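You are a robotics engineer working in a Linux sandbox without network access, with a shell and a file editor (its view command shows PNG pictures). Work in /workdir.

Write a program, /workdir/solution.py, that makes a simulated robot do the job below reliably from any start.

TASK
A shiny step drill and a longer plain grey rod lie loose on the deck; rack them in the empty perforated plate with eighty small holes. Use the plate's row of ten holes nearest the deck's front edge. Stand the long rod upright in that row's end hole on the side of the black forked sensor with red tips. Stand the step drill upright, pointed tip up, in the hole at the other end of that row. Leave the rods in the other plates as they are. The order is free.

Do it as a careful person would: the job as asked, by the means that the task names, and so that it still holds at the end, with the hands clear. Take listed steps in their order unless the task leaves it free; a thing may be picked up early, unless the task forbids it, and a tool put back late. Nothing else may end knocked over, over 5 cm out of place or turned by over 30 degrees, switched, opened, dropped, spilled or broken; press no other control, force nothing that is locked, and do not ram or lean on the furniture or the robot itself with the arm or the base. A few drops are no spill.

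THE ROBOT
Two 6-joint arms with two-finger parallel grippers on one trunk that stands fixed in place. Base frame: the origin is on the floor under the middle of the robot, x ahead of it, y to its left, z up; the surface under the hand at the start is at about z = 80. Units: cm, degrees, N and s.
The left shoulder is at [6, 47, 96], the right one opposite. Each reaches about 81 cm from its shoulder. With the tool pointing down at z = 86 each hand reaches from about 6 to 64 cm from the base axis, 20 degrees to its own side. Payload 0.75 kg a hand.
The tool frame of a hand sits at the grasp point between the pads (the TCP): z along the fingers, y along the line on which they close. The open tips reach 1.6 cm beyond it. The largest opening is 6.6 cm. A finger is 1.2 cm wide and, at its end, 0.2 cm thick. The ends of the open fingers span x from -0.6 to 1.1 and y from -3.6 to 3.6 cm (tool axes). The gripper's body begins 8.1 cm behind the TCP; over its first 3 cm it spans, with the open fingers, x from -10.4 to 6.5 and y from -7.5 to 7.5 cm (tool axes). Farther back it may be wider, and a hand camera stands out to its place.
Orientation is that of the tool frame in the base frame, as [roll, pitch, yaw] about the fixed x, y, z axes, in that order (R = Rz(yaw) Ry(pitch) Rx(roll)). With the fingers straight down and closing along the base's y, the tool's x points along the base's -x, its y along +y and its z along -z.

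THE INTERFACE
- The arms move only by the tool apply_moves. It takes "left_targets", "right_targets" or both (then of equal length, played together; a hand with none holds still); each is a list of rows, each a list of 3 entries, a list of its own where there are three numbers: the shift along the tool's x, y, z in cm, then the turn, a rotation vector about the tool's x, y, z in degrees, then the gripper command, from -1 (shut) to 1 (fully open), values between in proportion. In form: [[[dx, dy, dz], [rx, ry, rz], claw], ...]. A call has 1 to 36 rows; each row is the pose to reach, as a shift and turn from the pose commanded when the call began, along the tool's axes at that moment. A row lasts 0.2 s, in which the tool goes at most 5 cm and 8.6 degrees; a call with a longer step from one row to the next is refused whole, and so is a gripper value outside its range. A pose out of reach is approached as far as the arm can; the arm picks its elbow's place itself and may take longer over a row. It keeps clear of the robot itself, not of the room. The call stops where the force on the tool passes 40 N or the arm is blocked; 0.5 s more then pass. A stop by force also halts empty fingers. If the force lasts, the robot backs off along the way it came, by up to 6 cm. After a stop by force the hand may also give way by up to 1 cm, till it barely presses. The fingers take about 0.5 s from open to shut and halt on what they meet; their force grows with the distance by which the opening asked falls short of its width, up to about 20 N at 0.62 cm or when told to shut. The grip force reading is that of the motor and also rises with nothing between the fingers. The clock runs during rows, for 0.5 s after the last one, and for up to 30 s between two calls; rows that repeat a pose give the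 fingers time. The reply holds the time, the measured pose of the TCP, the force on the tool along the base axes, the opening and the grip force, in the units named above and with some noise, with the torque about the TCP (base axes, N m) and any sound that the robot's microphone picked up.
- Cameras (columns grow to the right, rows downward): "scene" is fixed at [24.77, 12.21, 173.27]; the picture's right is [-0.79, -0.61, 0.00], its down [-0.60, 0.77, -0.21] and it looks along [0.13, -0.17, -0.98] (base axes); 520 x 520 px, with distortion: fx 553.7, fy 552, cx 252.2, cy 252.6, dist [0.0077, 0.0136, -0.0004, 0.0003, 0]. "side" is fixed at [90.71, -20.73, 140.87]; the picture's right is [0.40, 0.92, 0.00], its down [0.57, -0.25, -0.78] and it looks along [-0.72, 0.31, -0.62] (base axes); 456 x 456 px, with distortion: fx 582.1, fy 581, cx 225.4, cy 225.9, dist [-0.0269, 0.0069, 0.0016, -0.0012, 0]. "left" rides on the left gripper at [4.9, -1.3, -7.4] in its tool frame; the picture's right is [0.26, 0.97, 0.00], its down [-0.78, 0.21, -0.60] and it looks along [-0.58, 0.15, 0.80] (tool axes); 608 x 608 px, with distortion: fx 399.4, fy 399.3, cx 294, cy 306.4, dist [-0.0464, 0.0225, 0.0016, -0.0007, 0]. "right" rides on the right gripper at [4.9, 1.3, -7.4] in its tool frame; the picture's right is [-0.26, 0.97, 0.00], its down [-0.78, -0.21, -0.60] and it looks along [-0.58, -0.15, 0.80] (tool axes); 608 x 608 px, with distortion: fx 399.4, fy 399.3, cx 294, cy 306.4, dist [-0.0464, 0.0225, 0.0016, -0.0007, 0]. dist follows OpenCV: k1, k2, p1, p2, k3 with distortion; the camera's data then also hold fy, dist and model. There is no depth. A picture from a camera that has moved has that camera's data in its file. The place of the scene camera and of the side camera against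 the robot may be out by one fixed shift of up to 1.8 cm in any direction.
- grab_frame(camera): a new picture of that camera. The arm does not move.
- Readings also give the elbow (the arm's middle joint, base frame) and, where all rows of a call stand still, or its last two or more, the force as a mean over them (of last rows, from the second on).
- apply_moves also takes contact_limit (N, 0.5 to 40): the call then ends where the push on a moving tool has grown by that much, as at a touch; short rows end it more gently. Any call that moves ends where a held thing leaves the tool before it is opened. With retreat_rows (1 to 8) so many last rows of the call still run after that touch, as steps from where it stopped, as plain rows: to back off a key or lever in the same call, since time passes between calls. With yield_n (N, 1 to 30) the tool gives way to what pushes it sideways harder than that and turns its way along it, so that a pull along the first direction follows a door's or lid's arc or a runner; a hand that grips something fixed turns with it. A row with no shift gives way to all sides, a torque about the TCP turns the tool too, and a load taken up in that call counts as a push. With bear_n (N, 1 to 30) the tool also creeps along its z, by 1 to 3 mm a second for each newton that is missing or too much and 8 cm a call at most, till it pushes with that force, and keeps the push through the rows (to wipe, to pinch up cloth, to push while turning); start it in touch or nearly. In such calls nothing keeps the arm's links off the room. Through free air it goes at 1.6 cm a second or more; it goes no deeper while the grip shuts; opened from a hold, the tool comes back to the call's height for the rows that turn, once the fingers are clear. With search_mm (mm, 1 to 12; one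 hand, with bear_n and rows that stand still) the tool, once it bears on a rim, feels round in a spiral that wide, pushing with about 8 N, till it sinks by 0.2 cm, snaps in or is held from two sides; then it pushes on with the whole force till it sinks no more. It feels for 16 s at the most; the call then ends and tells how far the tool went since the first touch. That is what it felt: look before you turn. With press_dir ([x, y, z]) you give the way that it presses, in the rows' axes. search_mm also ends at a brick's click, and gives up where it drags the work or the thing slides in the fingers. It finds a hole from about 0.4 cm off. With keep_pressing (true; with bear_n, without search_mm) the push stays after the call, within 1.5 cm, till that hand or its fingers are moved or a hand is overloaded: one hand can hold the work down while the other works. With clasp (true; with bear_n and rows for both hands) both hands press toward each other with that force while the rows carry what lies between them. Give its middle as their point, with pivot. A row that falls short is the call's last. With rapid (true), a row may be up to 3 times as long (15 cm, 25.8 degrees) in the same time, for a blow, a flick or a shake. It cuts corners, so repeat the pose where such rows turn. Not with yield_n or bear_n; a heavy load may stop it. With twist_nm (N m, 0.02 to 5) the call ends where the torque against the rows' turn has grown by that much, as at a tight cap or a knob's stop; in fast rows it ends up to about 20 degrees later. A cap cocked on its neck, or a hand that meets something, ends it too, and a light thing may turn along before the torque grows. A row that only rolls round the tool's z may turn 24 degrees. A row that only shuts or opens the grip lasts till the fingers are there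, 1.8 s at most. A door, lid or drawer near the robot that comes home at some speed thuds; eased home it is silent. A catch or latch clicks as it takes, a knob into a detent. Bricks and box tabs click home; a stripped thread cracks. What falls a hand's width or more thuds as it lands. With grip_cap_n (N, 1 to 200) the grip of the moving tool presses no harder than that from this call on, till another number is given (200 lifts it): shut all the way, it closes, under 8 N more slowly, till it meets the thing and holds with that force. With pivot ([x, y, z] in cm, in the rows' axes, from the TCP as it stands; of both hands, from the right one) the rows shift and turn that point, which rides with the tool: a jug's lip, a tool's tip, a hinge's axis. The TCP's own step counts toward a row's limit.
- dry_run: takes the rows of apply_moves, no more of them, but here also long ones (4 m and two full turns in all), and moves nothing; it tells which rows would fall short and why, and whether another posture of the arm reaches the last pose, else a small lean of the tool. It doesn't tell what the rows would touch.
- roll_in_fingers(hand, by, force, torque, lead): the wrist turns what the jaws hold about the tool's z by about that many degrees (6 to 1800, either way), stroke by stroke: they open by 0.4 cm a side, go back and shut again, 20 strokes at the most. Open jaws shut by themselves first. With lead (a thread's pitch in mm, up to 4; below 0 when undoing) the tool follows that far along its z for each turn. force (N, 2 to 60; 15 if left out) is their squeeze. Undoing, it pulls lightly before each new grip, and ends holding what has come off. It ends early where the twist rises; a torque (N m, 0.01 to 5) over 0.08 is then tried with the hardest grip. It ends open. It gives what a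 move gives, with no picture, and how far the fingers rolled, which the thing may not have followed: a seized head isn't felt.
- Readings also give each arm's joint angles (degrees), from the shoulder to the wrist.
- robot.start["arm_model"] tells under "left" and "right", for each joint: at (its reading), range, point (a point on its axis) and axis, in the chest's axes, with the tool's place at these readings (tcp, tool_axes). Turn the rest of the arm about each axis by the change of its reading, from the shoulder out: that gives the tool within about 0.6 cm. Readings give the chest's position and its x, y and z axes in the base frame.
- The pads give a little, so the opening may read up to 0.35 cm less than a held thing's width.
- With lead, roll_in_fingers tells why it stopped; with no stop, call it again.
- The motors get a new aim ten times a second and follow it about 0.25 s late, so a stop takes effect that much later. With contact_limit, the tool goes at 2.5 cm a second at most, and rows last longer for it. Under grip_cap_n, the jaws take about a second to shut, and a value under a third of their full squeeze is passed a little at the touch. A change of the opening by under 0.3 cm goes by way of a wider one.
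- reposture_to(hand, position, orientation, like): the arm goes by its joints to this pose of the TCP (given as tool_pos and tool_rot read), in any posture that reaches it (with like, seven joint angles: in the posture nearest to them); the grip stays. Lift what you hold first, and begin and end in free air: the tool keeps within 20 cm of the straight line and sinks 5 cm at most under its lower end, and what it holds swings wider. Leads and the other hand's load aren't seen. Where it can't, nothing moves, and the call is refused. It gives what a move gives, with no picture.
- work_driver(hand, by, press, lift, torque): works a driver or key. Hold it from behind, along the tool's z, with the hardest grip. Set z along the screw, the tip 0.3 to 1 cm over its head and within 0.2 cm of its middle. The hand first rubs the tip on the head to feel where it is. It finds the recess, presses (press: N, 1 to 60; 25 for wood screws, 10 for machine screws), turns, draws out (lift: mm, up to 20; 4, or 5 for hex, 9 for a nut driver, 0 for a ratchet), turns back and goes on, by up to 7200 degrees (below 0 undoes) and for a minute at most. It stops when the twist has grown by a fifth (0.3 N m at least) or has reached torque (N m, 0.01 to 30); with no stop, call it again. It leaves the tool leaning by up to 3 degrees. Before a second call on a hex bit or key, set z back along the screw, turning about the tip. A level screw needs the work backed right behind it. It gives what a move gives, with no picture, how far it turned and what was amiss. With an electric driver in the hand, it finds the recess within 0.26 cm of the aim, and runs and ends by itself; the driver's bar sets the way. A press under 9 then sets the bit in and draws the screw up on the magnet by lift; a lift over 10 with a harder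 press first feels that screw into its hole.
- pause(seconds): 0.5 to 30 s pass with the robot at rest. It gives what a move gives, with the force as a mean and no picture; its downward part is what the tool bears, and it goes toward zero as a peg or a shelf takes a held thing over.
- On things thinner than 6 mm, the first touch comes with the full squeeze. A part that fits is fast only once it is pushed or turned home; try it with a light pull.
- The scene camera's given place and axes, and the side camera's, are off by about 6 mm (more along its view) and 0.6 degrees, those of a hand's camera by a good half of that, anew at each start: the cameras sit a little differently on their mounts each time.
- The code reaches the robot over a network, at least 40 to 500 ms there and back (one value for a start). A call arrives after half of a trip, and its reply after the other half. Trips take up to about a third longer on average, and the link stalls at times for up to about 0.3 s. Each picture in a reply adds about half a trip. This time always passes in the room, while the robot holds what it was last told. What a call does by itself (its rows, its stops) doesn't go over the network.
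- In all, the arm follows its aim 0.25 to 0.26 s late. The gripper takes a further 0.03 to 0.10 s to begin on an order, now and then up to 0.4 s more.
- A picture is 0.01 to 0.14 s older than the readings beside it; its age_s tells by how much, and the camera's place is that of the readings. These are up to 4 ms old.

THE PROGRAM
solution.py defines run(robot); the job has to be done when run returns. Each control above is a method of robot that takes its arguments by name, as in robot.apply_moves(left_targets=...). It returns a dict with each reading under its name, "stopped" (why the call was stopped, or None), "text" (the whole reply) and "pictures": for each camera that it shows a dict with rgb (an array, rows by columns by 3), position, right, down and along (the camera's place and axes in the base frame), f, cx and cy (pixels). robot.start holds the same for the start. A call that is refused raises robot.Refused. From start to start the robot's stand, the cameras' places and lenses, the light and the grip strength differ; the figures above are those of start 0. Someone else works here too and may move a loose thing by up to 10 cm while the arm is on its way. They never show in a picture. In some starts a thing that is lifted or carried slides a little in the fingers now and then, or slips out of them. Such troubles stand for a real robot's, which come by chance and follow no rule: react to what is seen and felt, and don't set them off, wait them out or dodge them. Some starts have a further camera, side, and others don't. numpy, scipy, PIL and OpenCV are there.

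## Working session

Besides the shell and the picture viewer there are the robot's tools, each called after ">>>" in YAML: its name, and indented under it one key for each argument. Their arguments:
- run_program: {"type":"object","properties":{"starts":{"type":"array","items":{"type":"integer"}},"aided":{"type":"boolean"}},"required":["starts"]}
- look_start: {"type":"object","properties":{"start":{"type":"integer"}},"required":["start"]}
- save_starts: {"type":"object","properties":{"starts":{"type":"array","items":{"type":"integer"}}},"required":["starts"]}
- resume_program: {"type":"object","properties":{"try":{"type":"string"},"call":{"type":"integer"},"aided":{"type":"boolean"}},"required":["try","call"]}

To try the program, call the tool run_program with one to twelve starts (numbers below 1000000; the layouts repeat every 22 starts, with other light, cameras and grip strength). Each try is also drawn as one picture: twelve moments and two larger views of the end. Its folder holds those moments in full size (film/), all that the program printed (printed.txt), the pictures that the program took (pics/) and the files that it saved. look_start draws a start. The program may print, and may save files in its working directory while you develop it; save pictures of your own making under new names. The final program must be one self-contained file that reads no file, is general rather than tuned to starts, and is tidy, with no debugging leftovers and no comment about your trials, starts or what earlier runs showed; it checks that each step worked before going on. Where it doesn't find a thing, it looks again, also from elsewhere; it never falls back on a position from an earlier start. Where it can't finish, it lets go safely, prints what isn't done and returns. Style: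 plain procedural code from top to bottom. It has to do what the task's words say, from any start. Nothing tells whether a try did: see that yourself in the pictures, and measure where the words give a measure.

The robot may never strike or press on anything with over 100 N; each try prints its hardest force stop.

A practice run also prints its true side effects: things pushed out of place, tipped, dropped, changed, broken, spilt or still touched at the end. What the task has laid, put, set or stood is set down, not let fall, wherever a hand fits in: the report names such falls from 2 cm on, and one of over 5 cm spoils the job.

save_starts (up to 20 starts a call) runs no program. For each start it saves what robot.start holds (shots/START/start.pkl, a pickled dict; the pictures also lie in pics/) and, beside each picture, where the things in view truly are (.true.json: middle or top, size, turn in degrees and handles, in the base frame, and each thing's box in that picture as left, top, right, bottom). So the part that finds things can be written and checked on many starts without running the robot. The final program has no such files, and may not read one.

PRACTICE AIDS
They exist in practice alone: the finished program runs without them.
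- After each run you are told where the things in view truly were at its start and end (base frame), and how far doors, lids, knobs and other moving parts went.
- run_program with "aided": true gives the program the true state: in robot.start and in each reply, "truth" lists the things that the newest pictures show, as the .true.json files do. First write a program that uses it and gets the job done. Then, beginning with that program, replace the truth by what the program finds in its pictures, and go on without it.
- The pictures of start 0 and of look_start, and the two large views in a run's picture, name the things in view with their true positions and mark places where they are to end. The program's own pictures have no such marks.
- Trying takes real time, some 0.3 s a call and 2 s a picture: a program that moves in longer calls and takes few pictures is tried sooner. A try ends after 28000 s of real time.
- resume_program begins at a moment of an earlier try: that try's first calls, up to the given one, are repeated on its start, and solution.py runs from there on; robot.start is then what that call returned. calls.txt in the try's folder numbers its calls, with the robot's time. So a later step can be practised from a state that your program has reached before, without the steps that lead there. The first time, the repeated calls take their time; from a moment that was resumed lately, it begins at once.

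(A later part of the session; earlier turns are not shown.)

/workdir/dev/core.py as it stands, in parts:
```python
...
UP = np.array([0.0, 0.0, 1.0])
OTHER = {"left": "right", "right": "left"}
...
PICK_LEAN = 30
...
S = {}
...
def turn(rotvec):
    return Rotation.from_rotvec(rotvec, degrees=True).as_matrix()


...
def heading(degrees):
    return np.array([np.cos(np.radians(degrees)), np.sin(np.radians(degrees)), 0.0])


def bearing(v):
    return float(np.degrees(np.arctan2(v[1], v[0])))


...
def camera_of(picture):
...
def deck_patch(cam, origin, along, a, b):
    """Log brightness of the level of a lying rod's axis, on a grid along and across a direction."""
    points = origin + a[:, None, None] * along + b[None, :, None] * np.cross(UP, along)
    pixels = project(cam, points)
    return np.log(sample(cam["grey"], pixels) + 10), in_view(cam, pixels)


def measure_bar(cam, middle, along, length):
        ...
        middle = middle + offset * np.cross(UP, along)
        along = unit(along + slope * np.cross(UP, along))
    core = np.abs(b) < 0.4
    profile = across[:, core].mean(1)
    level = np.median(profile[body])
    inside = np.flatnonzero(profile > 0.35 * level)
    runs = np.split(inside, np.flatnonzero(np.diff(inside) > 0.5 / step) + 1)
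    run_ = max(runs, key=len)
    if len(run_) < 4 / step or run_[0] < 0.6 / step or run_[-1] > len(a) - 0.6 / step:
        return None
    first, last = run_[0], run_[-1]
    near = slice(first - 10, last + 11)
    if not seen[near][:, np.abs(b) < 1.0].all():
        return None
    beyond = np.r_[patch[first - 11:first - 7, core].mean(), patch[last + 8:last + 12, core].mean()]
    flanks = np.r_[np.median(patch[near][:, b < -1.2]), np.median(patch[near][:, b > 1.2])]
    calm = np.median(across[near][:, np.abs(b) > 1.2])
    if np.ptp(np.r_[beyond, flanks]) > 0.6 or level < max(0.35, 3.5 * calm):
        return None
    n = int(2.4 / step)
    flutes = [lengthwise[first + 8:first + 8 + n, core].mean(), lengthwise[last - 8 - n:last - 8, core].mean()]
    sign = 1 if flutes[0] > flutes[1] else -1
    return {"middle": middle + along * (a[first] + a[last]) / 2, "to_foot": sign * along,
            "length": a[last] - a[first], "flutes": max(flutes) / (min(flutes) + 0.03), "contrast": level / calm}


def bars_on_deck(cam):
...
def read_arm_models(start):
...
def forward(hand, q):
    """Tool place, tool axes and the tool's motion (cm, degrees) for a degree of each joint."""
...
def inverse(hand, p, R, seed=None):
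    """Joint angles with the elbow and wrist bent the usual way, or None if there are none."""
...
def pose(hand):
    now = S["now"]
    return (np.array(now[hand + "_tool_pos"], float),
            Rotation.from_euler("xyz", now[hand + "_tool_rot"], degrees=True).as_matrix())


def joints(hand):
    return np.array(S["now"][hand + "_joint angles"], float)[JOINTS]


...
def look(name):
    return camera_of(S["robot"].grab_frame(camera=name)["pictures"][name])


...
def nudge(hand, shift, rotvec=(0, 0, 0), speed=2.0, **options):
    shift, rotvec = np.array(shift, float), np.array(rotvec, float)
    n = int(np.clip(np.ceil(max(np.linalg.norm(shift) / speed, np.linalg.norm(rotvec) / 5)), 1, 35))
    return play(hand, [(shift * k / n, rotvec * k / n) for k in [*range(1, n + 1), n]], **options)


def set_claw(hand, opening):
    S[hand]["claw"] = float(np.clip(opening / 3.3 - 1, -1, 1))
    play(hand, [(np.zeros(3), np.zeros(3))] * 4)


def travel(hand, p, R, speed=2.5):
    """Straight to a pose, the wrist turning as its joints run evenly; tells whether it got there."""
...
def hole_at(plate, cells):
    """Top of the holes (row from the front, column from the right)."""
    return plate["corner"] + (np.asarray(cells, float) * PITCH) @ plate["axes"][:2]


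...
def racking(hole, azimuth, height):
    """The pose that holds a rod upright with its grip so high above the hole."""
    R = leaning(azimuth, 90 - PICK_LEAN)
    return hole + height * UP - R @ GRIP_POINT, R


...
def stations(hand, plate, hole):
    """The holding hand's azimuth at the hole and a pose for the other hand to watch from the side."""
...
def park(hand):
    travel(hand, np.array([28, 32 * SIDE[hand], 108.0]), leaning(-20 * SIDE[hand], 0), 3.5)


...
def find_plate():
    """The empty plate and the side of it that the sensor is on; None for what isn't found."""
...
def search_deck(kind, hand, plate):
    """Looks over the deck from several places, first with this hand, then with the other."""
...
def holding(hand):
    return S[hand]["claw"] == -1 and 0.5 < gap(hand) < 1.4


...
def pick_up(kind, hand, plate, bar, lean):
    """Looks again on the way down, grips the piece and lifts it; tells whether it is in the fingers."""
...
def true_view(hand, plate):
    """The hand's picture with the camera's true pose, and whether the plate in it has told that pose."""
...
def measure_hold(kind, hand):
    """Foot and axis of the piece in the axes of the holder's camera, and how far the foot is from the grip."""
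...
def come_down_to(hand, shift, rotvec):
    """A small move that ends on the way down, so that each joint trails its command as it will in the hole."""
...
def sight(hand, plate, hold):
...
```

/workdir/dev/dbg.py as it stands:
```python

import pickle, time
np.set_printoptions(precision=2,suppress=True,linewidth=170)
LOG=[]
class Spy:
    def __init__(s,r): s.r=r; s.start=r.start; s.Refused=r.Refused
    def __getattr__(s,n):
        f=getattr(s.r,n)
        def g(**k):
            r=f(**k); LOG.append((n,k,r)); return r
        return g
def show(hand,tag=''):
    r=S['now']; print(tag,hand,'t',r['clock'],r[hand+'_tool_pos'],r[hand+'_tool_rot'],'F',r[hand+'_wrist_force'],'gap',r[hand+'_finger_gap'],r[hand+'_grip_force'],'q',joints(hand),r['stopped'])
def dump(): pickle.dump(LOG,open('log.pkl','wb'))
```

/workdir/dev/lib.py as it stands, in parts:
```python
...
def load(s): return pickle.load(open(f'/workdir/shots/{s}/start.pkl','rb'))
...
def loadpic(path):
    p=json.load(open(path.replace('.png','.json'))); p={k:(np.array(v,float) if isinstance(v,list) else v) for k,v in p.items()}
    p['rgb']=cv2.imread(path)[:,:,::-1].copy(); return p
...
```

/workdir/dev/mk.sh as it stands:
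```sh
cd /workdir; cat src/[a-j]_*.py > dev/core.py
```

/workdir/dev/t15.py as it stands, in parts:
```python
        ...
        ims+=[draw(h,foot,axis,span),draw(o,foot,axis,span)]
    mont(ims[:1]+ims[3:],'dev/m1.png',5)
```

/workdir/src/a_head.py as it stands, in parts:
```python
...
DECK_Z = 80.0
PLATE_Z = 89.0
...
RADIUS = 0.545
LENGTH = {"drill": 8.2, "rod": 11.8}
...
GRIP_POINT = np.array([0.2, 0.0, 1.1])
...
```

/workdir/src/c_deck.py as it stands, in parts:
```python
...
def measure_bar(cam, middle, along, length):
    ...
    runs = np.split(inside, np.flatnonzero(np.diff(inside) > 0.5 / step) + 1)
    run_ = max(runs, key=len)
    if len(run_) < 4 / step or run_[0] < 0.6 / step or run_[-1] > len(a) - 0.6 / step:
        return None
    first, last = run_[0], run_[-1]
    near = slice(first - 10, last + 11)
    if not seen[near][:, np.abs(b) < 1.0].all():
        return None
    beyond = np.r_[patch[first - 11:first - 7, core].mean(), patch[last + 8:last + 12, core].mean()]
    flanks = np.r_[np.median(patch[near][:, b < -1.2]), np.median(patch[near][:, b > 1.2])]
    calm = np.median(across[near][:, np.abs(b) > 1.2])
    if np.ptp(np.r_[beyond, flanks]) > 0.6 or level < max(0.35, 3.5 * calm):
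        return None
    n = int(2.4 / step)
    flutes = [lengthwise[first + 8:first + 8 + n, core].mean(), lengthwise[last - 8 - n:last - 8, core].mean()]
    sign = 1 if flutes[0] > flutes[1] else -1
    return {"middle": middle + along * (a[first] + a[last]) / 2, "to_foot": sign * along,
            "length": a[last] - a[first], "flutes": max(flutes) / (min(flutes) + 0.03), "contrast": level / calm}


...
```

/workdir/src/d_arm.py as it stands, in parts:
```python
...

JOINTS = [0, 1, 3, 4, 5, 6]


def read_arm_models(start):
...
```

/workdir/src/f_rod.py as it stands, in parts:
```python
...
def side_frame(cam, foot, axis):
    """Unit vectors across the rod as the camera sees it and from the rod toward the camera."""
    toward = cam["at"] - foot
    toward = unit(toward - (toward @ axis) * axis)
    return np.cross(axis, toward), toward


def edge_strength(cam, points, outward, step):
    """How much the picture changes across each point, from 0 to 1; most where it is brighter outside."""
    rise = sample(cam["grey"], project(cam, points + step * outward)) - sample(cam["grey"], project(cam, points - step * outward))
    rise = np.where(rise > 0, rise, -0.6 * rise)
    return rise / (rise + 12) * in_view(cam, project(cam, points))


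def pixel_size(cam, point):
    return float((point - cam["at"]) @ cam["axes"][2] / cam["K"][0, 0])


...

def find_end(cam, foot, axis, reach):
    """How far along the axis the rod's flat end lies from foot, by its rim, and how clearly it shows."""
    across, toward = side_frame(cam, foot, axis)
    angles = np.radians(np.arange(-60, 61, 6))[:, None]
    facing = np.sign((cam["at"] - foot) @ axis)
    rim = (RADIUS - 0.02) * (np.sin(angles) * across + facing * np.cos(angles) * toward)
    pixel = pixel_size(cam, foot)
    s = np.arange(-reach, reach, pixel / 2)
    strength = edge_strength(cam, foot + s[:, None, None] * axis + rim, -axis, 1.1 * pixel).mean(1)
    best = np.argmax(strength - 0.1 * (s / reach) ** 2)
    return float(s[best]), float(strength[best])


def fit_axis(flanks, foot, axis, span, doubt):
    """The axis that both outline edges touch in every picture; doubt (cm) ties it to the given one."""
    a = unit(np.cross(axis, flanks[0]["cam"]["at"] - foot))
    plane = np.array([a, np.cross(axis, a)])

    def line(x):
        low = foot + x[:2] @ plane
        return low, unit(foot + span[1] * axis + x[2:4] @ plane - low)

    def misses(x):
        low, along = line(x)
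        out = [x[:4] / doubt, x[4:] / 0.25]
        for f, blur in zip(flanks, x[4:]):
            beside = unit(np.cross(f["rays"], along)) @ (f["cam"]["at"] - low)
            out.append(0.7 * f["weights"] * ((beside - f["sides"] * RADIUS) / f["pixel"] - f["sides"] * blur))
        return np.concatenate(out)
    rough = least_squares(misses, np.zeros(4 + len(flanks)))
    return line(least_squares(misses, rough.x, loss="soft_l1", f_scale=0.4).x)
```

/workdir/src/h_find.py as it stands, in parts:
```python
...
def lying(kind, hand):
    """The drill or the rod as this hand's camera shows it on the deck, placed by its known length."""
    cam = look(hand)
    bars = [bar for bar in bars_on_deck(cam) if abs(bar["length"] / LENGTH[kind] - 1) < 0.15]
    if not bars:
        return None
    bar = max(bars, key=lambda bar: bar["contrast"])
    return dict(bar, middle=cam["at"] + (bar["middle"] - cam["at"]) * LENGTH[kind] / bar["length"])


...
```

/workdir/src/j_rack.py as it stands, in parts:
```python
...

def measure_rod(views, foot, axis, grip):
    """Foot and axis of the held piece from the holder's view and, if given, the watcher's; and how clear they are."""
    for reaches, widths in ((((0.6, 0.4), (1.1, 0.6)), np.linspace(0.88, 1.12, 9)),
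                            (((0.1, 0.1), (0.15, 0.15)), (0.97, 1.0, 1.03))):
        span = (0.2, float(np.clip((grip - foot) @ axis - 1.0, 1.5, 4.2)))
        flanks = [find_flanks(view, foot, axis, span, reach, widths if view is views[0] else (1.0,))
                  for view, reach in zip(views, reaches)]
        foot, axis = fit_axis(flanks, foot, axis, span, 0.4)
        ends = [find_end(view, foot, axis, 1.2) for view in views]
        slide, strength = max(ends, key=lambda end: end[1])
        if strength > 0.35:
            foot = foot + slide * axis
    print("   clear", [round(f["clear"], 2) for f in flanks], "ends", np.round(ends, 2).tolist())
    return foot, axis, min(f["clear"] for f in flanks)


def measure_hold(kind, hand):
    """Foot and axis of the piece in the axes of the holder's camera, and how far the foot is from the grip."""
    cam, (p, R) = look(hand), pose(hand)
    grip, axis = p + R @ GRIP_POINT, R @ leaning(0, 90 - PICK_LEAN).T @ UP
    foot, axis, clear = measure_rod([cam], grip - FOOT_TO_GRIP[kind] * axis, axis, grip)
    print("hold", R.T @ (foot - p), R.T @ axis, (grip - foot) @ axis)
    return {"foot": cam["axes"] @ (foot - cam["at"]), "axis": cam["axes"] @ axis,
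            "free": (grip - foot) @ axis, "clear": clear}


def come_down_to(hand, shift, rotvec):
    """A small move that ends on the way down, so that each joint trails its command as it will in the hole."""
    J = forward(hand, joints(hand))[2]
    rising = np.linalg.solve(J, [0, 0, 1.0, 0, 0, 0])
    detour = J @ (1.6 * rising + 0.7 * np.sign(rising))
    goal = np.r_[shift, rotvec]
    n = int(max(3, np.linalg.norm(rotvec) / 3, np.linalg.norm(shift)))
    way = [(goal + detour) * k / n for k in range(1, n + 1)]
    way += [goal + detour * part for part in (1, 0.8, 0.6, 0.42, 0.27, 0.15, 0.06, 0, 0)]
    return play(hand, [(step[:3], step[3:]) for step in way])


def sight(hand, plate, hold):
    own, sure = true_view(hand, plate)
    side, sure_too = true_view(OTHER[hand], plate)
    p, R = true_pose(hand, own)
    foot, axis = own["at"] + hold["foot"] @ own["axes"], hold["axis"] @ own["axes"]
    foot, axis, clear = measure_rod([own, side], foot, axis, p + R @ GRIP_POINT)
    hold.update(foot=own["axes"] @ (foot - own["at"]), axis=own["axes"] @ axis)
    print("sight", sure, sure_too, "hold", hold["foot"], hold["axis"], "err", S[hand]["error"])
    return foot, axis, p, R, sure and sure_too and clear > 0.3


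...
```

View /workdir/dev/m2.png

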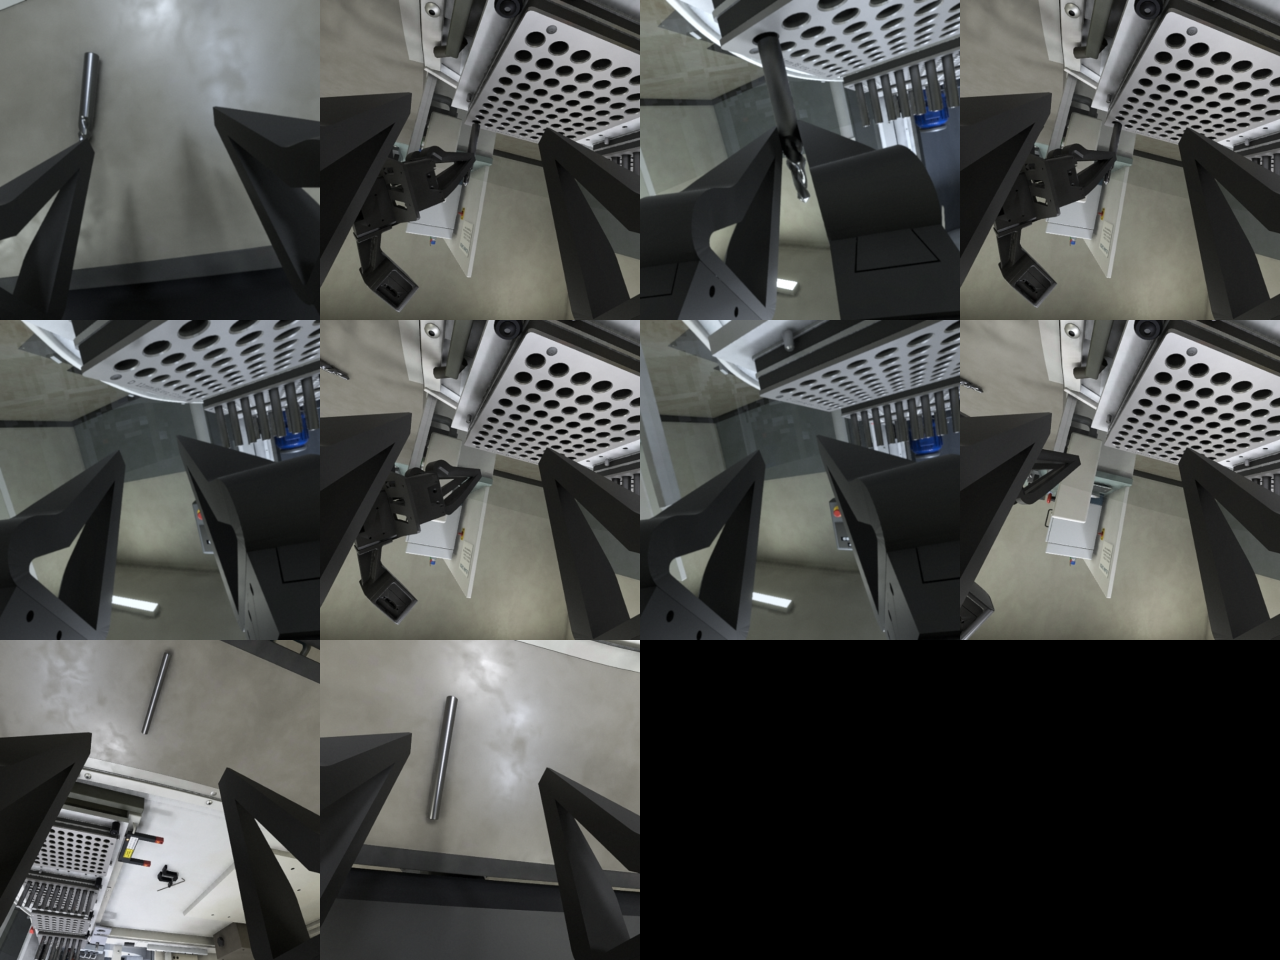

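```bash
cd /workdir; cat > dev/t18.py <<'E'
import sys,time,pickle; sys.path.insert(0,'/workdir/dev')
from core import *
from lib import load
np.set_printoptions(precision=2,suppress=True,linewidth=200)
run,st,hand=sys.argv[1],int(sys.argv[2]),sys.argv[3]
L=pickle.load(open(f'runs/{run}/log.pkl','rb')); d=load(st); read_arm_models(d); S['now']=d
p,R=pose(hand); q0=joints(hand)
for i,(n,k,r) in enumerate(L):
    if n!='apply_moves' or hand+'_targets' not in k: continue
    rows=k[hand+'_targets']; row=rows[-1]; S['now']=r
    if r['stopped']:
        print('stop',r['stopped'][:60]); 
        import re; m=int(re.search(r'row (\d+)',r['stopped']).group(1)); row=rows[max(m-3,0)]
    p=p+R@row[0]; R=R@turn(row[1])
    q=joints(hand); pm,Rm=pose(hand); qm=inverse(hand,pm,Rm,q); qc=inverse(hand,p,R,q)
    J=forward(hand,q)[2]; W=np.r_[np.array(r[hand+'_wrist_force'])/100*180/np.pi,r[hand+'_moment']]
    if qm is None or qc is None: print(i+1,'noik'); continue
    print(i+1,'%.0f'%r['clock'],'dq',qm-q0,'lag',qc-qm,'tau',-J.T@W,'xlag',p-pm); q0=qm
E
python3 dev/t18.py 007_start0 0 right | head -45
```

```text
2 4 dq [ 1.5   6.58 -3.45  0.03 -3.48  1.35] lag [ 0.13  0.48 -0.06 -0.05 -0.63  0.29] tau [-0.3  -1.67 -5.52 -0.17 -3.96  0.07] xlag [ 0.09  0.33 -0.33]
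4 6 dq [-0.    0.17 -0.25  0.05 -0.01  0.  ] lag [ 0.13  0.31  0.19 -0.1  -0.62  0.29] tau [-0.07 -1.32 -4.87 -0.13 -3.58  0.04] xlag [ 0.05  0.23 -0.33]
5 10 dq [   5.69   -0.28   23.94  -23.95  -26.72 -102.97] lag [ 0.06 -0.13  0.57 -0.09 -0.63 -0.54] tau [-0.33  1.31  2.86  0.32  1.11 -0.1 ] xlag [-0.06 -0.02 -0.19]
6 12 dq [  0.55   0.55  10.1  -10.95 -13.97 -47.65] lag [ 0.04  0.59  0.56 -0.   -0.34 -0.38] tau [ 0.1   2.41  2.17  0.46  0.04 -0.1 ] xlag [-0.15 -0.17 -0.74]
8 14 dq [ 0.58  7.28  0.15 -2.22 -5.36  2.57] lag [ 0.14  0.78  0.11 -0.1  -0.44 -0.04] tau [ 0.83  1.38 -0.64  0.02 -1.31 -0.09] xlag [-0.14  0.05 -0.66]
11 19 dq [ -2.87  -4.91 -21.34  25.4   31.79 103.35] lag [-0.25 -1.59 -0.23  0.34 -0.07  0.48] tau [-0.35 -3.25 -2.25 -0.36  0.24  0.05] xlag [ 0.07 -0.04  1.33]
12 22 dq [ -4.45  -1.43 -10.2   13.43  11.66  43.12] lag [-0.13 -1.52 -0.47  0.15  0.38  0.47] tau [-0.28 -3.4  -1.99 -0.01  0.6   0.02] xlag [-0.08 -0.24  1.41]
13 23 dq [ 0.17 -0.63 -1.76 -1.    1.53  1.82] lag [ 0.14 -1.53 -0.44 -0.09  0.24 -0.01] tau [ 0.51 -3.3  -1.86  0.2   0.65  0.05] xlag [-0.19 -0.19  1.39]
15 24 dq [ 0.03 -0.01 -0.29 -0.    0.3  -0.07] lag [ 0.11 -1.51 -0.15 -0.09 -0.06  0.06] tau [ 0.48 -3.16 -2.11  0.17  0.35  0.02] xlag [-0.16 -0.18  1.23]
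16 29 dq [   5.74    9.58    5.72  -24.99  -16.37 -110.96] lag [ 0.14  0.69  0.36 -0.3  -0.3  -0.38] tau [-0.12  2.36  2.01  0.32  0.19 -0.06] xlag [-0.03  0.02 -0.73]
17 30 dq [  0.55   3.83   1.35  -5.9   -5.11 -32.5 ] lag [ 0.06  0.4   0.7  -0.02 -0.43 -0.31] tau [-0.23  2.51  2.21  0.47  0.3  -0.02] xlag [-0.12 -0.11 -0.71]
18 31 dq [ 0.25  1.39  0.63 -0.57 -0.4   0.03] lag [ 0.08  0.45  0.75 -0.25 -0.38  0.14] tau [0.13 2.58 2.05 0.58 0.07 0.  ] xlag [-0.1  -0.18 -0.74]
20 33 dq [ 0.91  8.7  -2.65 -1.3  -3.07  3.92] lag [ 0.07  0.68 -0.28 -0.15 -0.49  0.14] tau [ 2.33 -0.91 -5.12 -0.53 -4.18 -0.04] xlag [ 0.03  0.23 -0.46]
22 35 dq [ 0.07  0.34 -0.51 -0.01 -0.07  0.07] lag [ 0.01  0.34  0.22 -0.13 -0.41  0.08] tau [ 2.14 -1.34 -5.1  -0.45 -3.61  0.05] xlag [ 0.   -0.01 -0.4 ]
23 36 dq [ 0.13  3.34  0.23 -0.82 -3.53  3.06] lag [-0.03  0.5   0.74  0.   -0.69  0.07] tau [-0.11  3.09  1.98  0.53 -0.09  0.01] xlag [-0.12 -0.25 -0.83]
stop stopped in row 9 (right hand): the force on the tool changed
24 39 dq [ 0.09  1.58  0.76 -0.82 -2.15  1.41] lag [-0.12  0.62  0.44  0.32 -0.34 -0.05] tau [0.04 1.17 1.34 0.33 0.74 0.02] xlag [-0.12 -0.3  -0.82]
25 40 dq [-0.05  0.02 -0.06  0.29  0.19 -0.26] lag [-0.07  0.59  0.5   0.03 -0.53  0.2 ] tau [-0.63  0.04 -0.28 -0.15 -0.39  0.05] xlag [-0.08 -0.24 -0.79]
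26 43 dq [ 0.   -6.65 -6.32  2.31 12.74 -8.04] lag [-0.11 -1.29  0.12  0.3  -0.37 -0.23] tau [-0.37 -3.64 -0.25 -0.35  1.88 -0.04] xlag [0.05 0.13 1.03]
28 48 dq [  1.02   1.8  -11.09 -18.16   6.73 113.67] lag [-0.1   1.34  0.18 -0.14 -0.2   0.55] tau [ 3.2  -0.69 -4.02 -0.81 -3.87  0.04] xlag [ 0.13  0.01 -1.32]
29 50 dq [  0.26   5.6   -9.36 -12.1    4.22  62.74] lag [-0.2   1.24  0.2  -0.34 -0.08  0.64] tau [ 5.15 -0.91 -4.52 -1.21 -5.46  0.04] xlag [ 0.25 -0.03 -1.19]
30 52 dq [-0.21  1.07  0.05  0.66 -0.08  0.57] lag [-0.34  1.35  0.37 -0.01 -0.15  0.22] tau [ 2.11  0.6  -1.55 -0.18 -2.5  -0.  ] xlag [ 0.3  -0.14 -1.5 ]
33 60 dq [-15.56   6.18  -6.2    0.86 -12.4   -8.98] lag [-0.07  1.2   0.   -0.46 -0.35  0.11] tau [ 4.58 -0.87 -4.16 -0.55 -5.97  0.  ] xlag [ 0.19  0.03 -1.14]
36 63 dq [ 0.05  2.47 -3.13 -0.61  0.84  3.74] lag [-0.14  1.31  0.86 -1.12 -0.31  0.66] tau [-1.33  2.34  1.77  0.43  0.68 -0.04] xlag [ 0.21 -0.25 -1.57]
39 67 dq [ 0.23 -0.06  4.66 -2.87 -1.5   4.01] lag [-0.25  1.55  0.25 -0.57 -0.26  0.12] tau [-1.21  2.59  1.92  0.61  0.57 -0.02] xlag [ 0.24 -0.24 -1.63]
42 70 dq [-0.16  1.02 -2.26  1.31  0.58 -1.74] lag [-0.22  1.16  0.7  -0.87 -0.28  0.26] tau [-1.05  2.53  2.08  0.67  0.92 -0.  ] xlag [ 0.21 -0.31 -1.39]
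45 74 dq [ 0.06  0.13 -1.03  0.31  0.81 -1.33] lag [-0.27  0.56  1.44 -1.11 -0.74  0.93] tau [-1.65  2.01  2.24  0.58  1.69  0.02] xlag [ 0.27 -0.34 -1.1 ]
48 78 dq [-0.18 -0.1   0.48  0.24 -0.45  0.25] lag [-0.21 -0.03  0.89 -0.97 -0.31  0.37] tau [-3.45  0.78  2.61  0.32  3.38  0.02] xlag [ 0.22 -0.32 -0.19]
51 82 dq [ 0.12 -0.08 -0.97 -0.54  0.63 -0.48] lag [-0.15 -0.64  2.4  -1.21 -0.95  1.41] tau [-1.57 -0.07  0.81 -0.06  1.21  0.02] xlag [ 0.12 -0.32 -0.35]
54 84 dq [-0.03 -0.05  0.53 -0.11 -0.32  0.71] lag [-0.13 -0.35  2.52 -1.28 -1.03  1.5 ] tau [-0.29  0.54  0.32  0.03 -0.14  0.01] xlag [ 0.11 -0.31 -0.69]
57 86 dq [ 0.   -0.2   1.57 -0.27 -0.66  1.33] lag [-0.14  0.1   1.55 -1.19 -0.76  0.95] tau [-2.6   0.66  2.2   0.29  2.72 -0.  ] xlag [ 0.17 -0.23 -0.65]
60 88 dq [-0.04 -0.02  0.52 -0.13 -0.36  0.82] lag [-0.11  0.39  1.6  -1.24 -0.78  0.9 ] tau [-1.12  1.92  2.02  0.6   1.31  0.01] xlag [ 0.15 -0.22 -0.98]
63 90 dq [ 0.    0.02  0.58 -0.45 -0.38  0.69] lag [-0.12  0.65  1.57 -0.97 -0.78  0.96] tau [-0.61  1.88  1.03  0.38 -0.21  0.04] xlag [ 0.11 -0.23 -1.32]
66 92 dq [ 0.03 -0.06  0.38 -0.6  -0.3   0.48] lag [-0.16  1.01  1.7  -0.55 -0.84  1.24] tau [-2.71  4.68  3.94  1.41  1.98  0.09] xlag [ 0.05 -0.26 -1.91]
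69 95 dq [-0.01  0.03  0.37  0.09 -0.35  0.53] lag [-0.15  0.97  1.33 -0.64 -0.49  0.7 ] tau [-1.48  2.39  1.91  0.83  0.76  0.07] xlag [ 0.06 -0.3  -1.63]
72 98 dq [ 5.61 -2.62  4.36  0.27  5.12  1.81] lag [ 0.15 -1.38  0.83 -0.25  0.12  0.51] tau [-4.43 -2.4   2.39  0.11  5.63  0.04] xlag [-0.18 -0.09  1.04]
75 100 dq [ 6.13 -3.25 -4.6   0.62  9.42 -4.5 ] lag [ 0.11 -1.61  0.58 -0.04 -0.12  0.36] tau [ 0.39 -4.18 -2.07 -1.1   0.51 -0.02] xlag [-0.16 -0.12  1.29]
76 102 dq [ 0.06 -0.38  0.13 -0.01 -0.03  0.22] lag [ 0.05 -1.24  0.49 -0.03 -0.08  0.16] tau [-3.69 -2.14  1.87 -0.07  4.88  0.04] xlag [-0.1  -0.12  0.98]
79 111 dq [-20.35 -56.84  54.38  51.86   0.7  -57.98] lag [ 0.07  0.    0.54 -0.32 -0.12  0.01] tau [-0.97  0.01  4.56 -0.    3.1  -0.06] xlag [-0.05 -0.14 -0.26]
80 113 dq [-12.21 -11.31   7.96  11.84   1.47 -20.89] lag [ 0.33  0.47 -0.03 -0.6   0.63  0.37] tau [-0.37  0.37  4.31 -0.3   2.92 -0.03] xlag [-0.06 -0.11 -0.21]
81 114 dq [ 0.44 -0.15  0.17 -0.79  0.57  0.4 ] lag [ 0.85  1.65  0.22 -0.97  0.18  0.68] tau [0.28 1.41 2.11 0.14 0.75 0.05] xlag [ 0.15  0.17 -0.87]
88 126 dq [ 0.66  0.81  0.28 -0.42 -0.27  0.63] lag [ 0.61  1.99 -0.19 -0.83 -0.12  0.32] tau [ 0.11  0.52 -1.26  0.02 -1.36  0.05] xlag [ 0.43  0.29 -0.83]
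96 142 dq [ 0.05  0.26  0.06 -0.1  -0.29 -0.05] lag [ 0.42  1.84 -0.37 -0.63  0.23  0.19] tau [-0.1   0.04 -1.48 -0.07 -1.11 -0.  ] xlag [ 0.36  0.22 -0.67]
108 170 dq [ 10.74  33.2   -9.17  15.01 -66.93 -34.37] lag [ 0.11  1.59 -0.2  -0.48 -0.57  0.13] tau [-0.66 -0.22 -4.54  0.15 -2.74  0.03] xlag [ 0.19  0.19 -1.29]
```

```bash
cd /workdir; cat > dev/t19.py <<'E'
import sys,time,pickle; sys.path.insert(0,'/workdir/dev')
from core import *
from lib import loadpic
np.set_printoptions(precision=2,suppress=True,linewidth=200)
for f in sys.argv[1:]:
    cam=camera_of(loadpic(f)); print(f,cam['at'],bars_on_deck(cam))
E
python3 dev/t19.py runs/007_start0/pics/1[01][05]_left.png
```

```text
runs/007_start0/pics/100_left.png [ 21.88   8.1  114.58] [{'middle': array([27.9 ,  9.85, 80.55]), 'to_foot': array([ 1.  , -0.05,  0.  ]), 'length': np.float64(11.549999999999958), 'flutes': np.float32(0.83625054), 'contrast': np.float32(26.35806)}]
runs/007_start0/pics/105_left.png [ 28.6   10.95 100.54] []
runs/007_start0/pics/110_left.png [ 21.87   8.42 114.57] [{'middle': array([27.91,  9.78, 80.55]), 'to_foot': array([ 1.  , -0.05,  0.  ]), 'length': np.float64(11.549999999999958), 'flutes': np.float32(0.86331856), 'contrast': np.float32(25.248192)}]
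runs/007_start0/pics/115_left.png [ 28.58  10.98 100.67] []
```

```bash
cd /workdir; cat > dev/t20.py <<'E'
import sys,time,pickle; sys.path.insert(0,'/workdir/dev')
import core,inspect
from core import *
from lib import loadpic
np.set_printoptions(precision=2,suppress=True,linewidth=200)
src=inspect.getsource(measure_bar).replace("    if len(run_) <","    print(' cand',middle,bearing(along),length,len(run_)*step,run_[0]*step,(len(a)-run_[-1])*step,level); DBG.append(patch)\n    if len(run_) <").replace("    if np.ptp(np.r_","    print('   ',beyond,flanks,calm,level)\n    if np.ptp(np.r_")
core.DBG=[]; exec(src,core.__dict__)
for f in sys.argv[1:]:
    cam=camera_of(loadpic(f)); print(f,cam['at'],bars_on_deck(cam))
step=0.1; xs, ys = np.arange(16, 52, step), np.arange(-50, 50, step)
patch,seen=deck_patch(cam,np.array([0,0,80.55]),heading(0),xs,ys)
patch = cv2.GaussianBlur(patch, (0, 0), 0.7)
ground = cv2.medianBlur(np.clip((patch - 2) * 70, 0, 255).astype(np.uint8), 41) / 70 + 2
c=int((cam['at'][1]+50)*10); sl=slice(max(c-150,0),c+150)
cv2.imwrite('dev/m1.png',np.hstack([np.clip((patch[:,sl]-2)*70,0,255)]+[255*(np.abs(patch-ground)>t)[:,sl] for t in (0.2,0.3,0.45)]).astype(np.uint8))
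E
python3 dev/t20.py runs/007_start0/pics/105_left.png
```

```text
 cand [30.4  11.59 80.55] 0.3535016438092574 11.807966613769532 11.600000000000001 1.85 1.6500000000000001 2.477038
    [4.64 5.25] [5.03 4.94] 0.0834918 2.477038
 cand [24.49 -7.67 80.55] 62.874936109118735 10.778094482421876 11.15 1.3 1.6 1.8552804
 cand [30.35 11.58 80.55] 0.4733602185920354 11.914848327636719 11.55 2.0 1.6500000000000001 2.5239868
    [4.6  5.25] [5.03 4.94] 0.08383751 2.5239868
 cand [24.51 -7.63 80.55] 62.998784755077956 10.866944885253908 11.15 1.3 1.7000000000000002 1.856497
 cand [21.7   1.3  80.55] -85.01114948207726 6.328065872192383 7.2 1.0 1.4000000000000001 1.0463338
    [4.23 3.52] [4.23 5.03] 0.06252289 1.0463338
 cand [30.55 11.58 80.55] 0.6136091959974992 11.312860870361328 11.55 1.5 1.55 2.4982858
    [4.6  5.25] [5.03 4.94] 0.08342743 2.4982858
 cand [24.52 -7.61 80.55] 62.727914296145876 10.643663787841797 11.15 1.2000000000000002 1.55 1.8553313
 cand [19.28 11.1  80.55] -88.36131116498358 13.817724609375 15.55 1.5 0.05 2.5328624
 cand [30.3  11.58 80.55] 0.30937246940880353 12.008171081542969 11.55 2.1 1.6500000000000001 2.5070713
    [4.59 5.25] [5.03 4.94] 0.08378506 2.5070713
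 cand [25.16 -6.3  80.55] 63.39932427045669 13.915353393554689 11.200000000000001 1.25 4.75 1.8367541
runs/007_start0/pics/105_left.png [ 28.6   10.95 100.54] []
```

View /workdir/dev/m1.png

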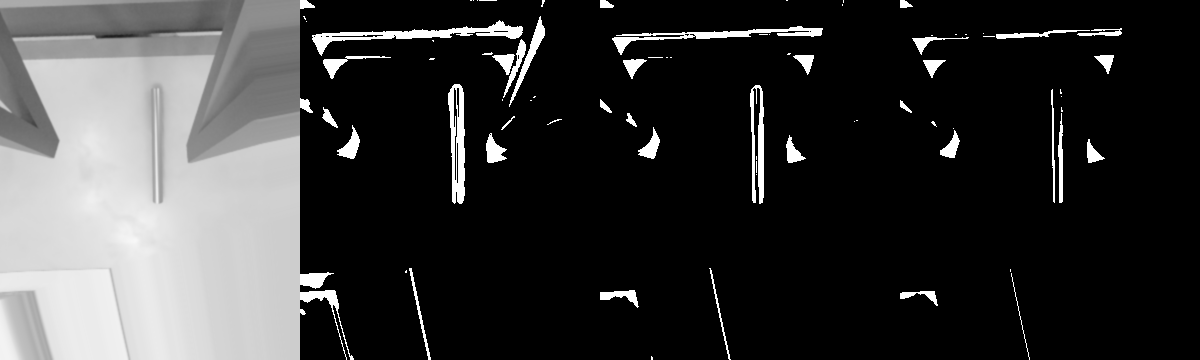

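```bash
cd /workdir; python3 - <<'E'
s=open('src/c_deck.py').read()
old=s[s.index("    beyond = np.r_[patch[first"):s.index("    n = int(2.4 / step)")]
new='''    flanks = [np.median(patch[near][:, side * b > 1.2]) for side in (-1, 1)]
    calm = np.median(across[near][:, np.abs(b) > 1.2])
    if np.ptp(flanks) > 0.6 or level < max(0.35, 3.5 * calm):
        return None
    for beyond in (patch[first - 11:first - 7].mean(0), patch[last + 8:last + 12].mean(0)):
        if abs(beyond[core].mean() - np.mean(flanks)) > 0.6 and np.ptp(beyond) > 0.6:
            return None
'''
s=s.replace(old,new); open('src/c_deck.py','w').write(s)

s=open('src/f_rod.py').read()
old=s[s.index("def find_end"):s.index("def fit_axis")]
new='''def end_strength(cam, foot, axis, slides):
    """How clearly the rim of the rod's flat end shows at each of these distances up the axis."""
    across, toward = side_frame(cam, foot, axis)
    angles = np.radians(np.arange(-60, 61, 6))[:, None]
    facing = np.sign((cam["at"] - foot) @ axis)
    rim = (RADIUS - 0.02) * (np.sin(angles) * across + facing * np.cos(angles) * toward)
    return edge_strength(cam, foot + slides[:, None, None] * axis + rim, -axis, 1.1 * pixel_size(cam, foot)).mean(1)


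def find_end(views, foot, axis, lowest):
    """The foot slid along the axis to where every view shows its rim, if they do so above lowest."""
    slides = np.arange(-1.5, 1.5, 0.02)
    strength = np.min([end_strength(view, foot, axis, slides) for view in views], axis=0)
    score = (strength - 0.12 * np.abs(slides)) * (foot[2] + slides * axis[2] > lowest)
    best = np.argmax(score)
    print("   end", round(slides[best], 2), round(strength[best], 2))
    return foot + slides[best] * axis if score[best] > 0.4 else foot


'''
s=s.replace(old,new); open('src/f_rod.py','w').write(s)

s=open('src/j_rack.py').read()
old=s[s.index("        ends = [find_end"):s.index('    return foot, axis, min(')]
new='''        if foot[2] > lowest + 0.4:
            foot = find_end(views, foot, axis, lowest)
    print("   clear", [round(f["clear"], 2) for f in flanks])
'''
s=s.replace(old,new).replace("def measure_rod(views, foot, axis, grip):","def measure_rod(views, foot, axis, grip, lowest):")
s=s.replace("* axis, axis, grip)","* axis, axis, grip, DECK_Z)").replace("foot, axis, p + R @ GRIP_POINT)","foot, axis, p + R @ GRIP_POINT, PLATE_Z + 0.4)")
s=s.replace("detour = J @ (1.6 * rising + 0.7 * np.sign(rising))","detour = J @ (0.8 * rising + SLACK * np.sign(rising))")
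s=s.replace("way += [goal + detour * part for part in (1, 0.8, 0.6, 0.42, 0.27, 0.15, 0.06, 0, 0)]","way += [goal + detour * part for part in (1, 1, 0.8, 0.6, 0.45, 0.33, 0.24, 0.17, 0.11, 0.06, 0.025, 0, 0)]")
s=s.replace("n = int(max(3, np.linalg.norm(rotvec) / 3, np.linalg.norm(shift)))","n = int(max(4, np.linalg.norm(rotvec) / 3, np.linalg.norm(shift)))")
open('src/j_rack.py','w').write(s)
s=open('src/d_arm.py').read()
s=s.replace("JOINTS = [0, 1, 3, 4, 5, 6]\n","JOINTS = [0, 1, 3, 4, 5, 6]\nSLACK = np.array([0.6, 3.2, 1.4, 0.9, 1.0, 1.2])\n")
open('src/d_arm.py','w').write(s)
s=open('src/h_find.py').read()
s=s.replace('''    bars = [bar for bar in bars_on_deck(cam) if abs(bar["length"] / LENGTH[kind] - 1) < 0.15]
''','''    bars = [bar for bar in bars_on_deck(cam)
            if abs(bar["length"] / LENGTH[kind] - 1) < 0.15 and (kind == "rod" or bar["flutes"] > 1.6)]
''')
open('src/h_find.py','w').write(s)
E
sh dev/mk.sh; python3 dev/t10.py | sed 's/[0-9]* scene: [^|]*||//; s/[0-9]* side: [^|]*||//' | cut -c1-200;  python3 dev/t19.py runs/007_start0/pics/1[01]5_left.png | cut -c1-250
```

```text
 0 right: l L11.5 f0.8 c24 a-4; s L8.1 f4.9 c60 a-4 || 0 left:  ||  
 1 right: s L8.5 f4.0 c31 a-0 || 1 left:  ||  
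 2 right: s L8.4 f6.0 c37 a4 || 2 left:  ||  
 3 right:  || 3 left:  ||  
 4 right: s L8.4 f5.6 c32 a-3 || 4 left:  ||  
 5 right: s L8.4 f6.0 c32 a1 || 5 left:  ||  
 6 right: s L8.4 f6.5 c48 a1 || 6 left: l L12.1 f1.0 c28 a-1; s L8.3 f2.4 c36 a-9 ||  
 7 right: s L8.0 f4.3 c37 a5 || 7 left: l L11.9 f0.8 c34 a-1 ||  
 8 right: s L8.3 f5.4 c50 a-3 || 8 left:  ||  
 9 right:  || 9 left:  ||  
 10 right:  || 10 left:  ||  
 11 right: FALSE[49.8 -8. ] L6.0 f2.1 c9 a20; s L8.2 f7.0 c45 a5 || 11 left:  ||  
 12 right: s L8.3 f6.6 c66 a0 || 12 left:  ||  
 13 right:  || 13 left:  ||  
 14 right:  || 14 left: l L11.5 f0.8 c28 a-176; s L8.0 f2.9 c39 a-1 ||  
 15 right: s L8.4 f4.1 c27 a4 || 15 left: l L11.9 f0.8 c23 a2; s L8.3 f3.8 c40 a-2 ||  
 16 right:  || 16 left: l L12.1 f0.9 c29 a-2 ||  
 17 right: s L8.1 f5.2 c32 a-4 || 17 left:  ||  
 18 right:  || 18 left:  ||  
 19 right: s L8.3 f5.2 c44 a-1 || 19 left:  ||  
 20 right: l L12.4 f1.7 c18 a176; s L8.4 f4.5 c43 a-6 || 20 left: l L11.8 f1.0 c25 a-3 ||  
 21 right:  || 21 left:  ||  
runs/007_start0/pics/105_left.png [ 28.6   10.95 100.54] [{'middle': array([30.52, 11.59, 80.55]), 'to_foot': array([1.  , 0.01, 0.  ]), 'length': np.float64(11.549999999999958), 'flutes': np.float32(1.1502047), 'contrast': np.float32(29.668037)}]
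runs/007_start0/pics/115_left.png [ 28.58  10.98 100.67] [{'middle': array([30.53, 11.54, 80.55]), 'to_foot': array([1.  , 0.02, 0.  ]), 'length': np.float64(11.549999999999958), 'flutes': np.float32(1.0718763), 'contrast': np.float32(31.416079)}]
```

```bash
cd /workdir; cat > dev/p2.py <<'E'
def tr(kind):
    for n,k,r in LOG[::-1]:
        for t in r.get('truth') or []:
            if t['name']=={'drill':'step drill','rod':'long carbide rod'}[kind]: return t['centre'],t['tilt']
def run(robot):
    robot=Spy(robot); S['robot']=robot; S['now']=robot.start; read_arm_models(robot.start)
    try:
        plate,side=find_plate(); print(plate,side)
        for kind,hand in (('drill',OTHER[side]),('rod',side)):
            hole=hole_at(plate,(0,9 if hand=='left' else 0))
            az,watch=stations(hand,plate,hole)
            for k in range(3):
                bar=search_deck(kind,hand,plate); print(bar)
                if kind=='rod' and bar['to_foot'][0]<0: bar['to_foot']*=-1
                ok=pick_up(kind,hand,plate,bar,PICK_LEAN); show(hand,'picked %s'%ok)
                if ok: break
            hold=measure_hold(kind,hand)
            p,R=racking(hole,az,hold['free']+3.5)
            travel(hand,p-15*heading(az)+2*UP,R); show(hand,'staged')
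            travel(OTHER[hand],*watch); show(OTHER[hand],'watch')
            travel(hand,p,R,1.5); show(hand,'hover')
            if not holding(hand): return
            S['left']['error']=S['right']['error']=None
            for k,height in enumerate((2,.7,.7,.7,.7,.7,.7,None)):
                foot, axis, p, R, sure = sight(hand, plate, hold)
                tilt = np.degrees(np.cross(axis, UP))
                print("LINE", foot - hole, "tilt", tilt, "az", bearing(R[:, 2]), az); show(hand)
                if height is None: break
                if k==0: tilt[2] = az - bearing(R[:, 2])
                come_down_to(hand, hole + height * UP - foot + (turn(tilt) - np.eye(3)) @ (p - foot), tilt)
            for k in range(7):
                nudge(hand,-0.5*UP,speed=0.12); show(hand,'down')
                own,s1=true_view(hand,plate); side_,s2=true_view(OTHER[hand],plate)
                foot=own['at']+hold['foot']@own['axes']
                print('DOWN',s1,s2,foot-hole,np.degrees(np.cross(hold['axis']@own['axes'],UP)),tr(kind))
                if k==2 and foot[2]>PLATE_Z-0.3:
                    d=pose(hand)[1].T@-UP
                    S['now']=robot.apply_moves(**{hand+'_targets':[[[0,0,0],[0,0,0],-1]]*3},bear_n=5,search_mm=3,press_dir=d.tolist()); show(hand,'search'); print(S['now']['text'][-400:])
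                    own,s1=true_view(hand,plate); side_,s2=true_view(OTHER[hand],plate)
                    foot=own['at']+hold['foot']@own['axes']
                    print('DOWN',s1,s2,foot-hole,np.degrees(np.cross(hold['axis']@own['axes'],UP)),tr(kind))
                    break
            if foot[2]>PLATE_Z-1: return
            set_claw(hand,3.0); show(hand,'open'); look(hand); look(OTHER[hand])
            nudge(hand,-6*heading(az)+4*UP,speed=0.8); show(hand,'back'); look(hand); look(OTHER[hand]); print(tr(kind))
            nudge(hand,-6*heading(az)+6*UP); set_claw(hand,6.6)
            park(OTHER[hand]); park(hand)
    finally: dump()
E
cat dev/core.py dev/dbg.py dev/p2.py > solution.py; python3 -c "import solution"
```

```text
(no output)
```

>>> run_program:
  starts: [0]
  aided: true

```text
start 0: the program ran to its end; ended at 116 s after 68 calls; force stops 0; side effects: drill is still touched; picture: runs/008_start0/film.png
truly, at the start (base frame, cm): long carbide rod middle [30.6, 10.0, 80.5], turned -90.0 degrees; plate D row 1 hole 1 top [56.2, 8.3, 86.5], turned -89.0 degrees; step drill middle [32.4, -8.0, 80.5], turned -90.0 degrees; plate D row 1 hole 10 top [56.4, -7.2, 86.5], turned -89.0 degrees; eighty-hole perforated plate middle [62.4, 0.6, 87.6], turned -89.0 degrees; jaws drawer middle [40.2, 23.5, 68.7], slid to 0.0 (shut 0.0, open 42.0); green start button middle [48.6, -38.5, 85.0], slid to -0.0 (shut 0.0, open 0.4)
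truly, at the end (base frame, cm): long carbide rod middle [30.6, 10.0, 80.5], turned -90.0 degrees; plate D row 1 hole 1 top [56.2, 8.3, 86.5], turned -89.0 degrees; step drill middle [57.3, -7.0, 93.1], turned 115.0 degrees; plate D row 1 hole 10 top [56.4, -7.2, 86.5], turned -89.0 degrees; eighty-hole perforated plate middle [62.4, 0.6, 87.6], turned -89.0 degrees; thin carbide rod middle [78.6, -7.6, 90.7], turned -117.0 degrees; thin carbide rod middle [78.6, -5.9, 90.7], turned -154.0 degrees; thin carbide rod middle [78.6, -4.2, 90.7], turned 169.0 degrees; thin carbide rod middle [78.7, -2.5, 90.7], turned 132.0 degrees; thin carbide rod middle [78.7, -0.8, 90.7], turned 95.0 degrees; thin carbide rod middle [78.7, 1.0, 90.7], turned 58.0 degrees; thin carbide rod middle [78.8, 2.7, 90.7], turned 21.0 degrees; thin carbide rod middle [78.8, 4.4, 90.7], turned -16.0 degrees; thin carbide rod middle [78.8, 6.1, 90.7], turned -53.0 degrees; thin carbide rod middle [78.8, 7.8, 90.7], turned -90.0 degrees; thin carbide rod middle [80.6, 7.8, 90.7], turned -90.0 degrees
truly, parts that move: jaws drawer slides from 0 (shut) to 420 (open) mm: 0 at the start, 0 to 0 on the way, 0 at the end; green start button slides from 0 (shut) to 4 (open) mm: -0 at the start, -0 to -0 on the way, -0 at the end; black stop button slides from 0 (shut) to 4 (open) mm: -0 at the start, -0 to -0 on the way, -0 at the end; blue count clear button slides from 0 (shut) to 4 (open) mm: -0 at the start, -0 to -0 on the way, -0 at the end; collets drawer slides from 0 (shut) to 420 (open) mm: 0 at the start, 0 to 0 on the way, 0 at the end; narrow cupboard door turns from 0 (shut) to 100 (open) degrees: 0 at the start, 0 to 0 on the way, 0 at the end
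 77.9  91.4] None
   end 0.0 0.81
   end 0.0 0.81
   clear [0.58, 0.87]
sight True True hold [-1.31 -5.87  9.99] [0.23 0.97 0.12] err [-1.36  1.51  4.51 -1.41  0.14 -0.43]
LINE [0.06 0.09 1.22] tilt [-0.34  0.27  0.  ] az -21.032517312278607 -22.841317926403462
 right t 82.8 [55.96, -7.28, 96.17] [175.1, 62.1, 149.9] F [-11.9, -16.1, 0.4] gap 1.03 19.8 q [ 54.2  55.6  39.4 -62.6  77.8  91.7] None
   clear [0.58, 0.86]
sight True True hold [-1.31 -5.87 10.02] [0.22 0.97 0.13] err [-1.34  1.62  4.49 -1.44  0.18 -0.4 ]
LINE [-0.04  0.02  0.61] tilt [-0.3  -0.79  0.  ] az -21.4631817323711 -22.841317926403462
 right t 87.4 [55.93, -7.31, 95.55] [176.5, 61.9, 151.1] F [-17.5, -23.1, -1.2] gap 1.03 19.7 q [ 54.2  56.1  39.3 -62.4  77.9  91.6] None
   clear [0.6, 0.97]
sight True True hold [-1.31 -5.87 10.03] [0.23 0.97 0.11] err [-1.33  1.68  4.52 -1.4   0.18 -0.41]
LINE [-0.02 -0.16  0.18] tilt [ 1.06  1.08 -0.  ] az -21.476174527633084 -22.841317926403462
 right t 92.1 [55.84, -7.43, 95.15] [176.8, 62.8, 151.4] F [7.2, 11.6, 1.7] gap 1.03 20.3 q [ 54.4  55.9  41.1 -63.6  77.5  93.1] None
down right t 94.4 [55.91, -7.43, 94.97] [176.3, 63.0, 150.8] F [-5.9, -5.3, 2.5] gap 1.03 20.1 q [ 54.4  55.9  41.5 -63.9  77.2  93.7] None
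DOWN True True [ 0.03 -0.17  0.06] [ 0.88  1.28 -0.  ] ([56.4, -7.4, 93.1], 1)
down right t 96.8 [55.94, -7.43, 94.98] [176.1, 63.1, 150.7] F [-12.8, -17.4, 2.8] gap 1.03 19.7 q [ 54.4  55.9  41.5 -64.   77.1  93.8] None
DOWN True True [ 0.07 -0.16  0.06] [ 0.85  1.41 -0.  ] ([56.4, -7.4, 93.1], 1)
down right t 99.2 [55.97, -7.44, 95.0] [175.5, 63.5, 150.2] F [1.4, 5.9, 8.2] gap 1.03 19.4 q [ 54.4  55.9  41.8 -64.5  76.9  94.3] None
DOWN True True [ 0.19 -0.15  0.04] [ 0.8   1.92 -0.  ] ([56.5, -7.3, 93.1], 1)
search right t 115.7 [56.73, -7.06, 94.38] [172.7, 65.6, 149.0] F [9.3, 12.4, 2.0] gap 0.99 20.4 q [ 54.2  57.   42.1 -67.2  74.6  96.5] stopped in row 3 (right hand): it sank and bears again, or is held from two sides; the commanded pose is now the measured one
74.6, 96.5]
right_elbow: [22.61, -23.98, 107.3]
right joints allow a turn about the tool's z of: [80.0, -270.0]
the right tool went since the first touch: [0.74, 0.36, -0.64]
chest position: [0.01, 0.01, 96.01]
chest axes: [[1.0, 0.0, 0.0], [0.0, 1.0, 0.0], [0.0, 0.0, 1.0]]
stopped in row 3 (right hand): it sank and bears again, or is held from two sides; the commanded pose is now the measured one
DOWN True True [ 1.18  0.25 -0.55] [ 0.73  4.31 -0.  ] ([57.3, -7.0, 93.1], 1)
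```

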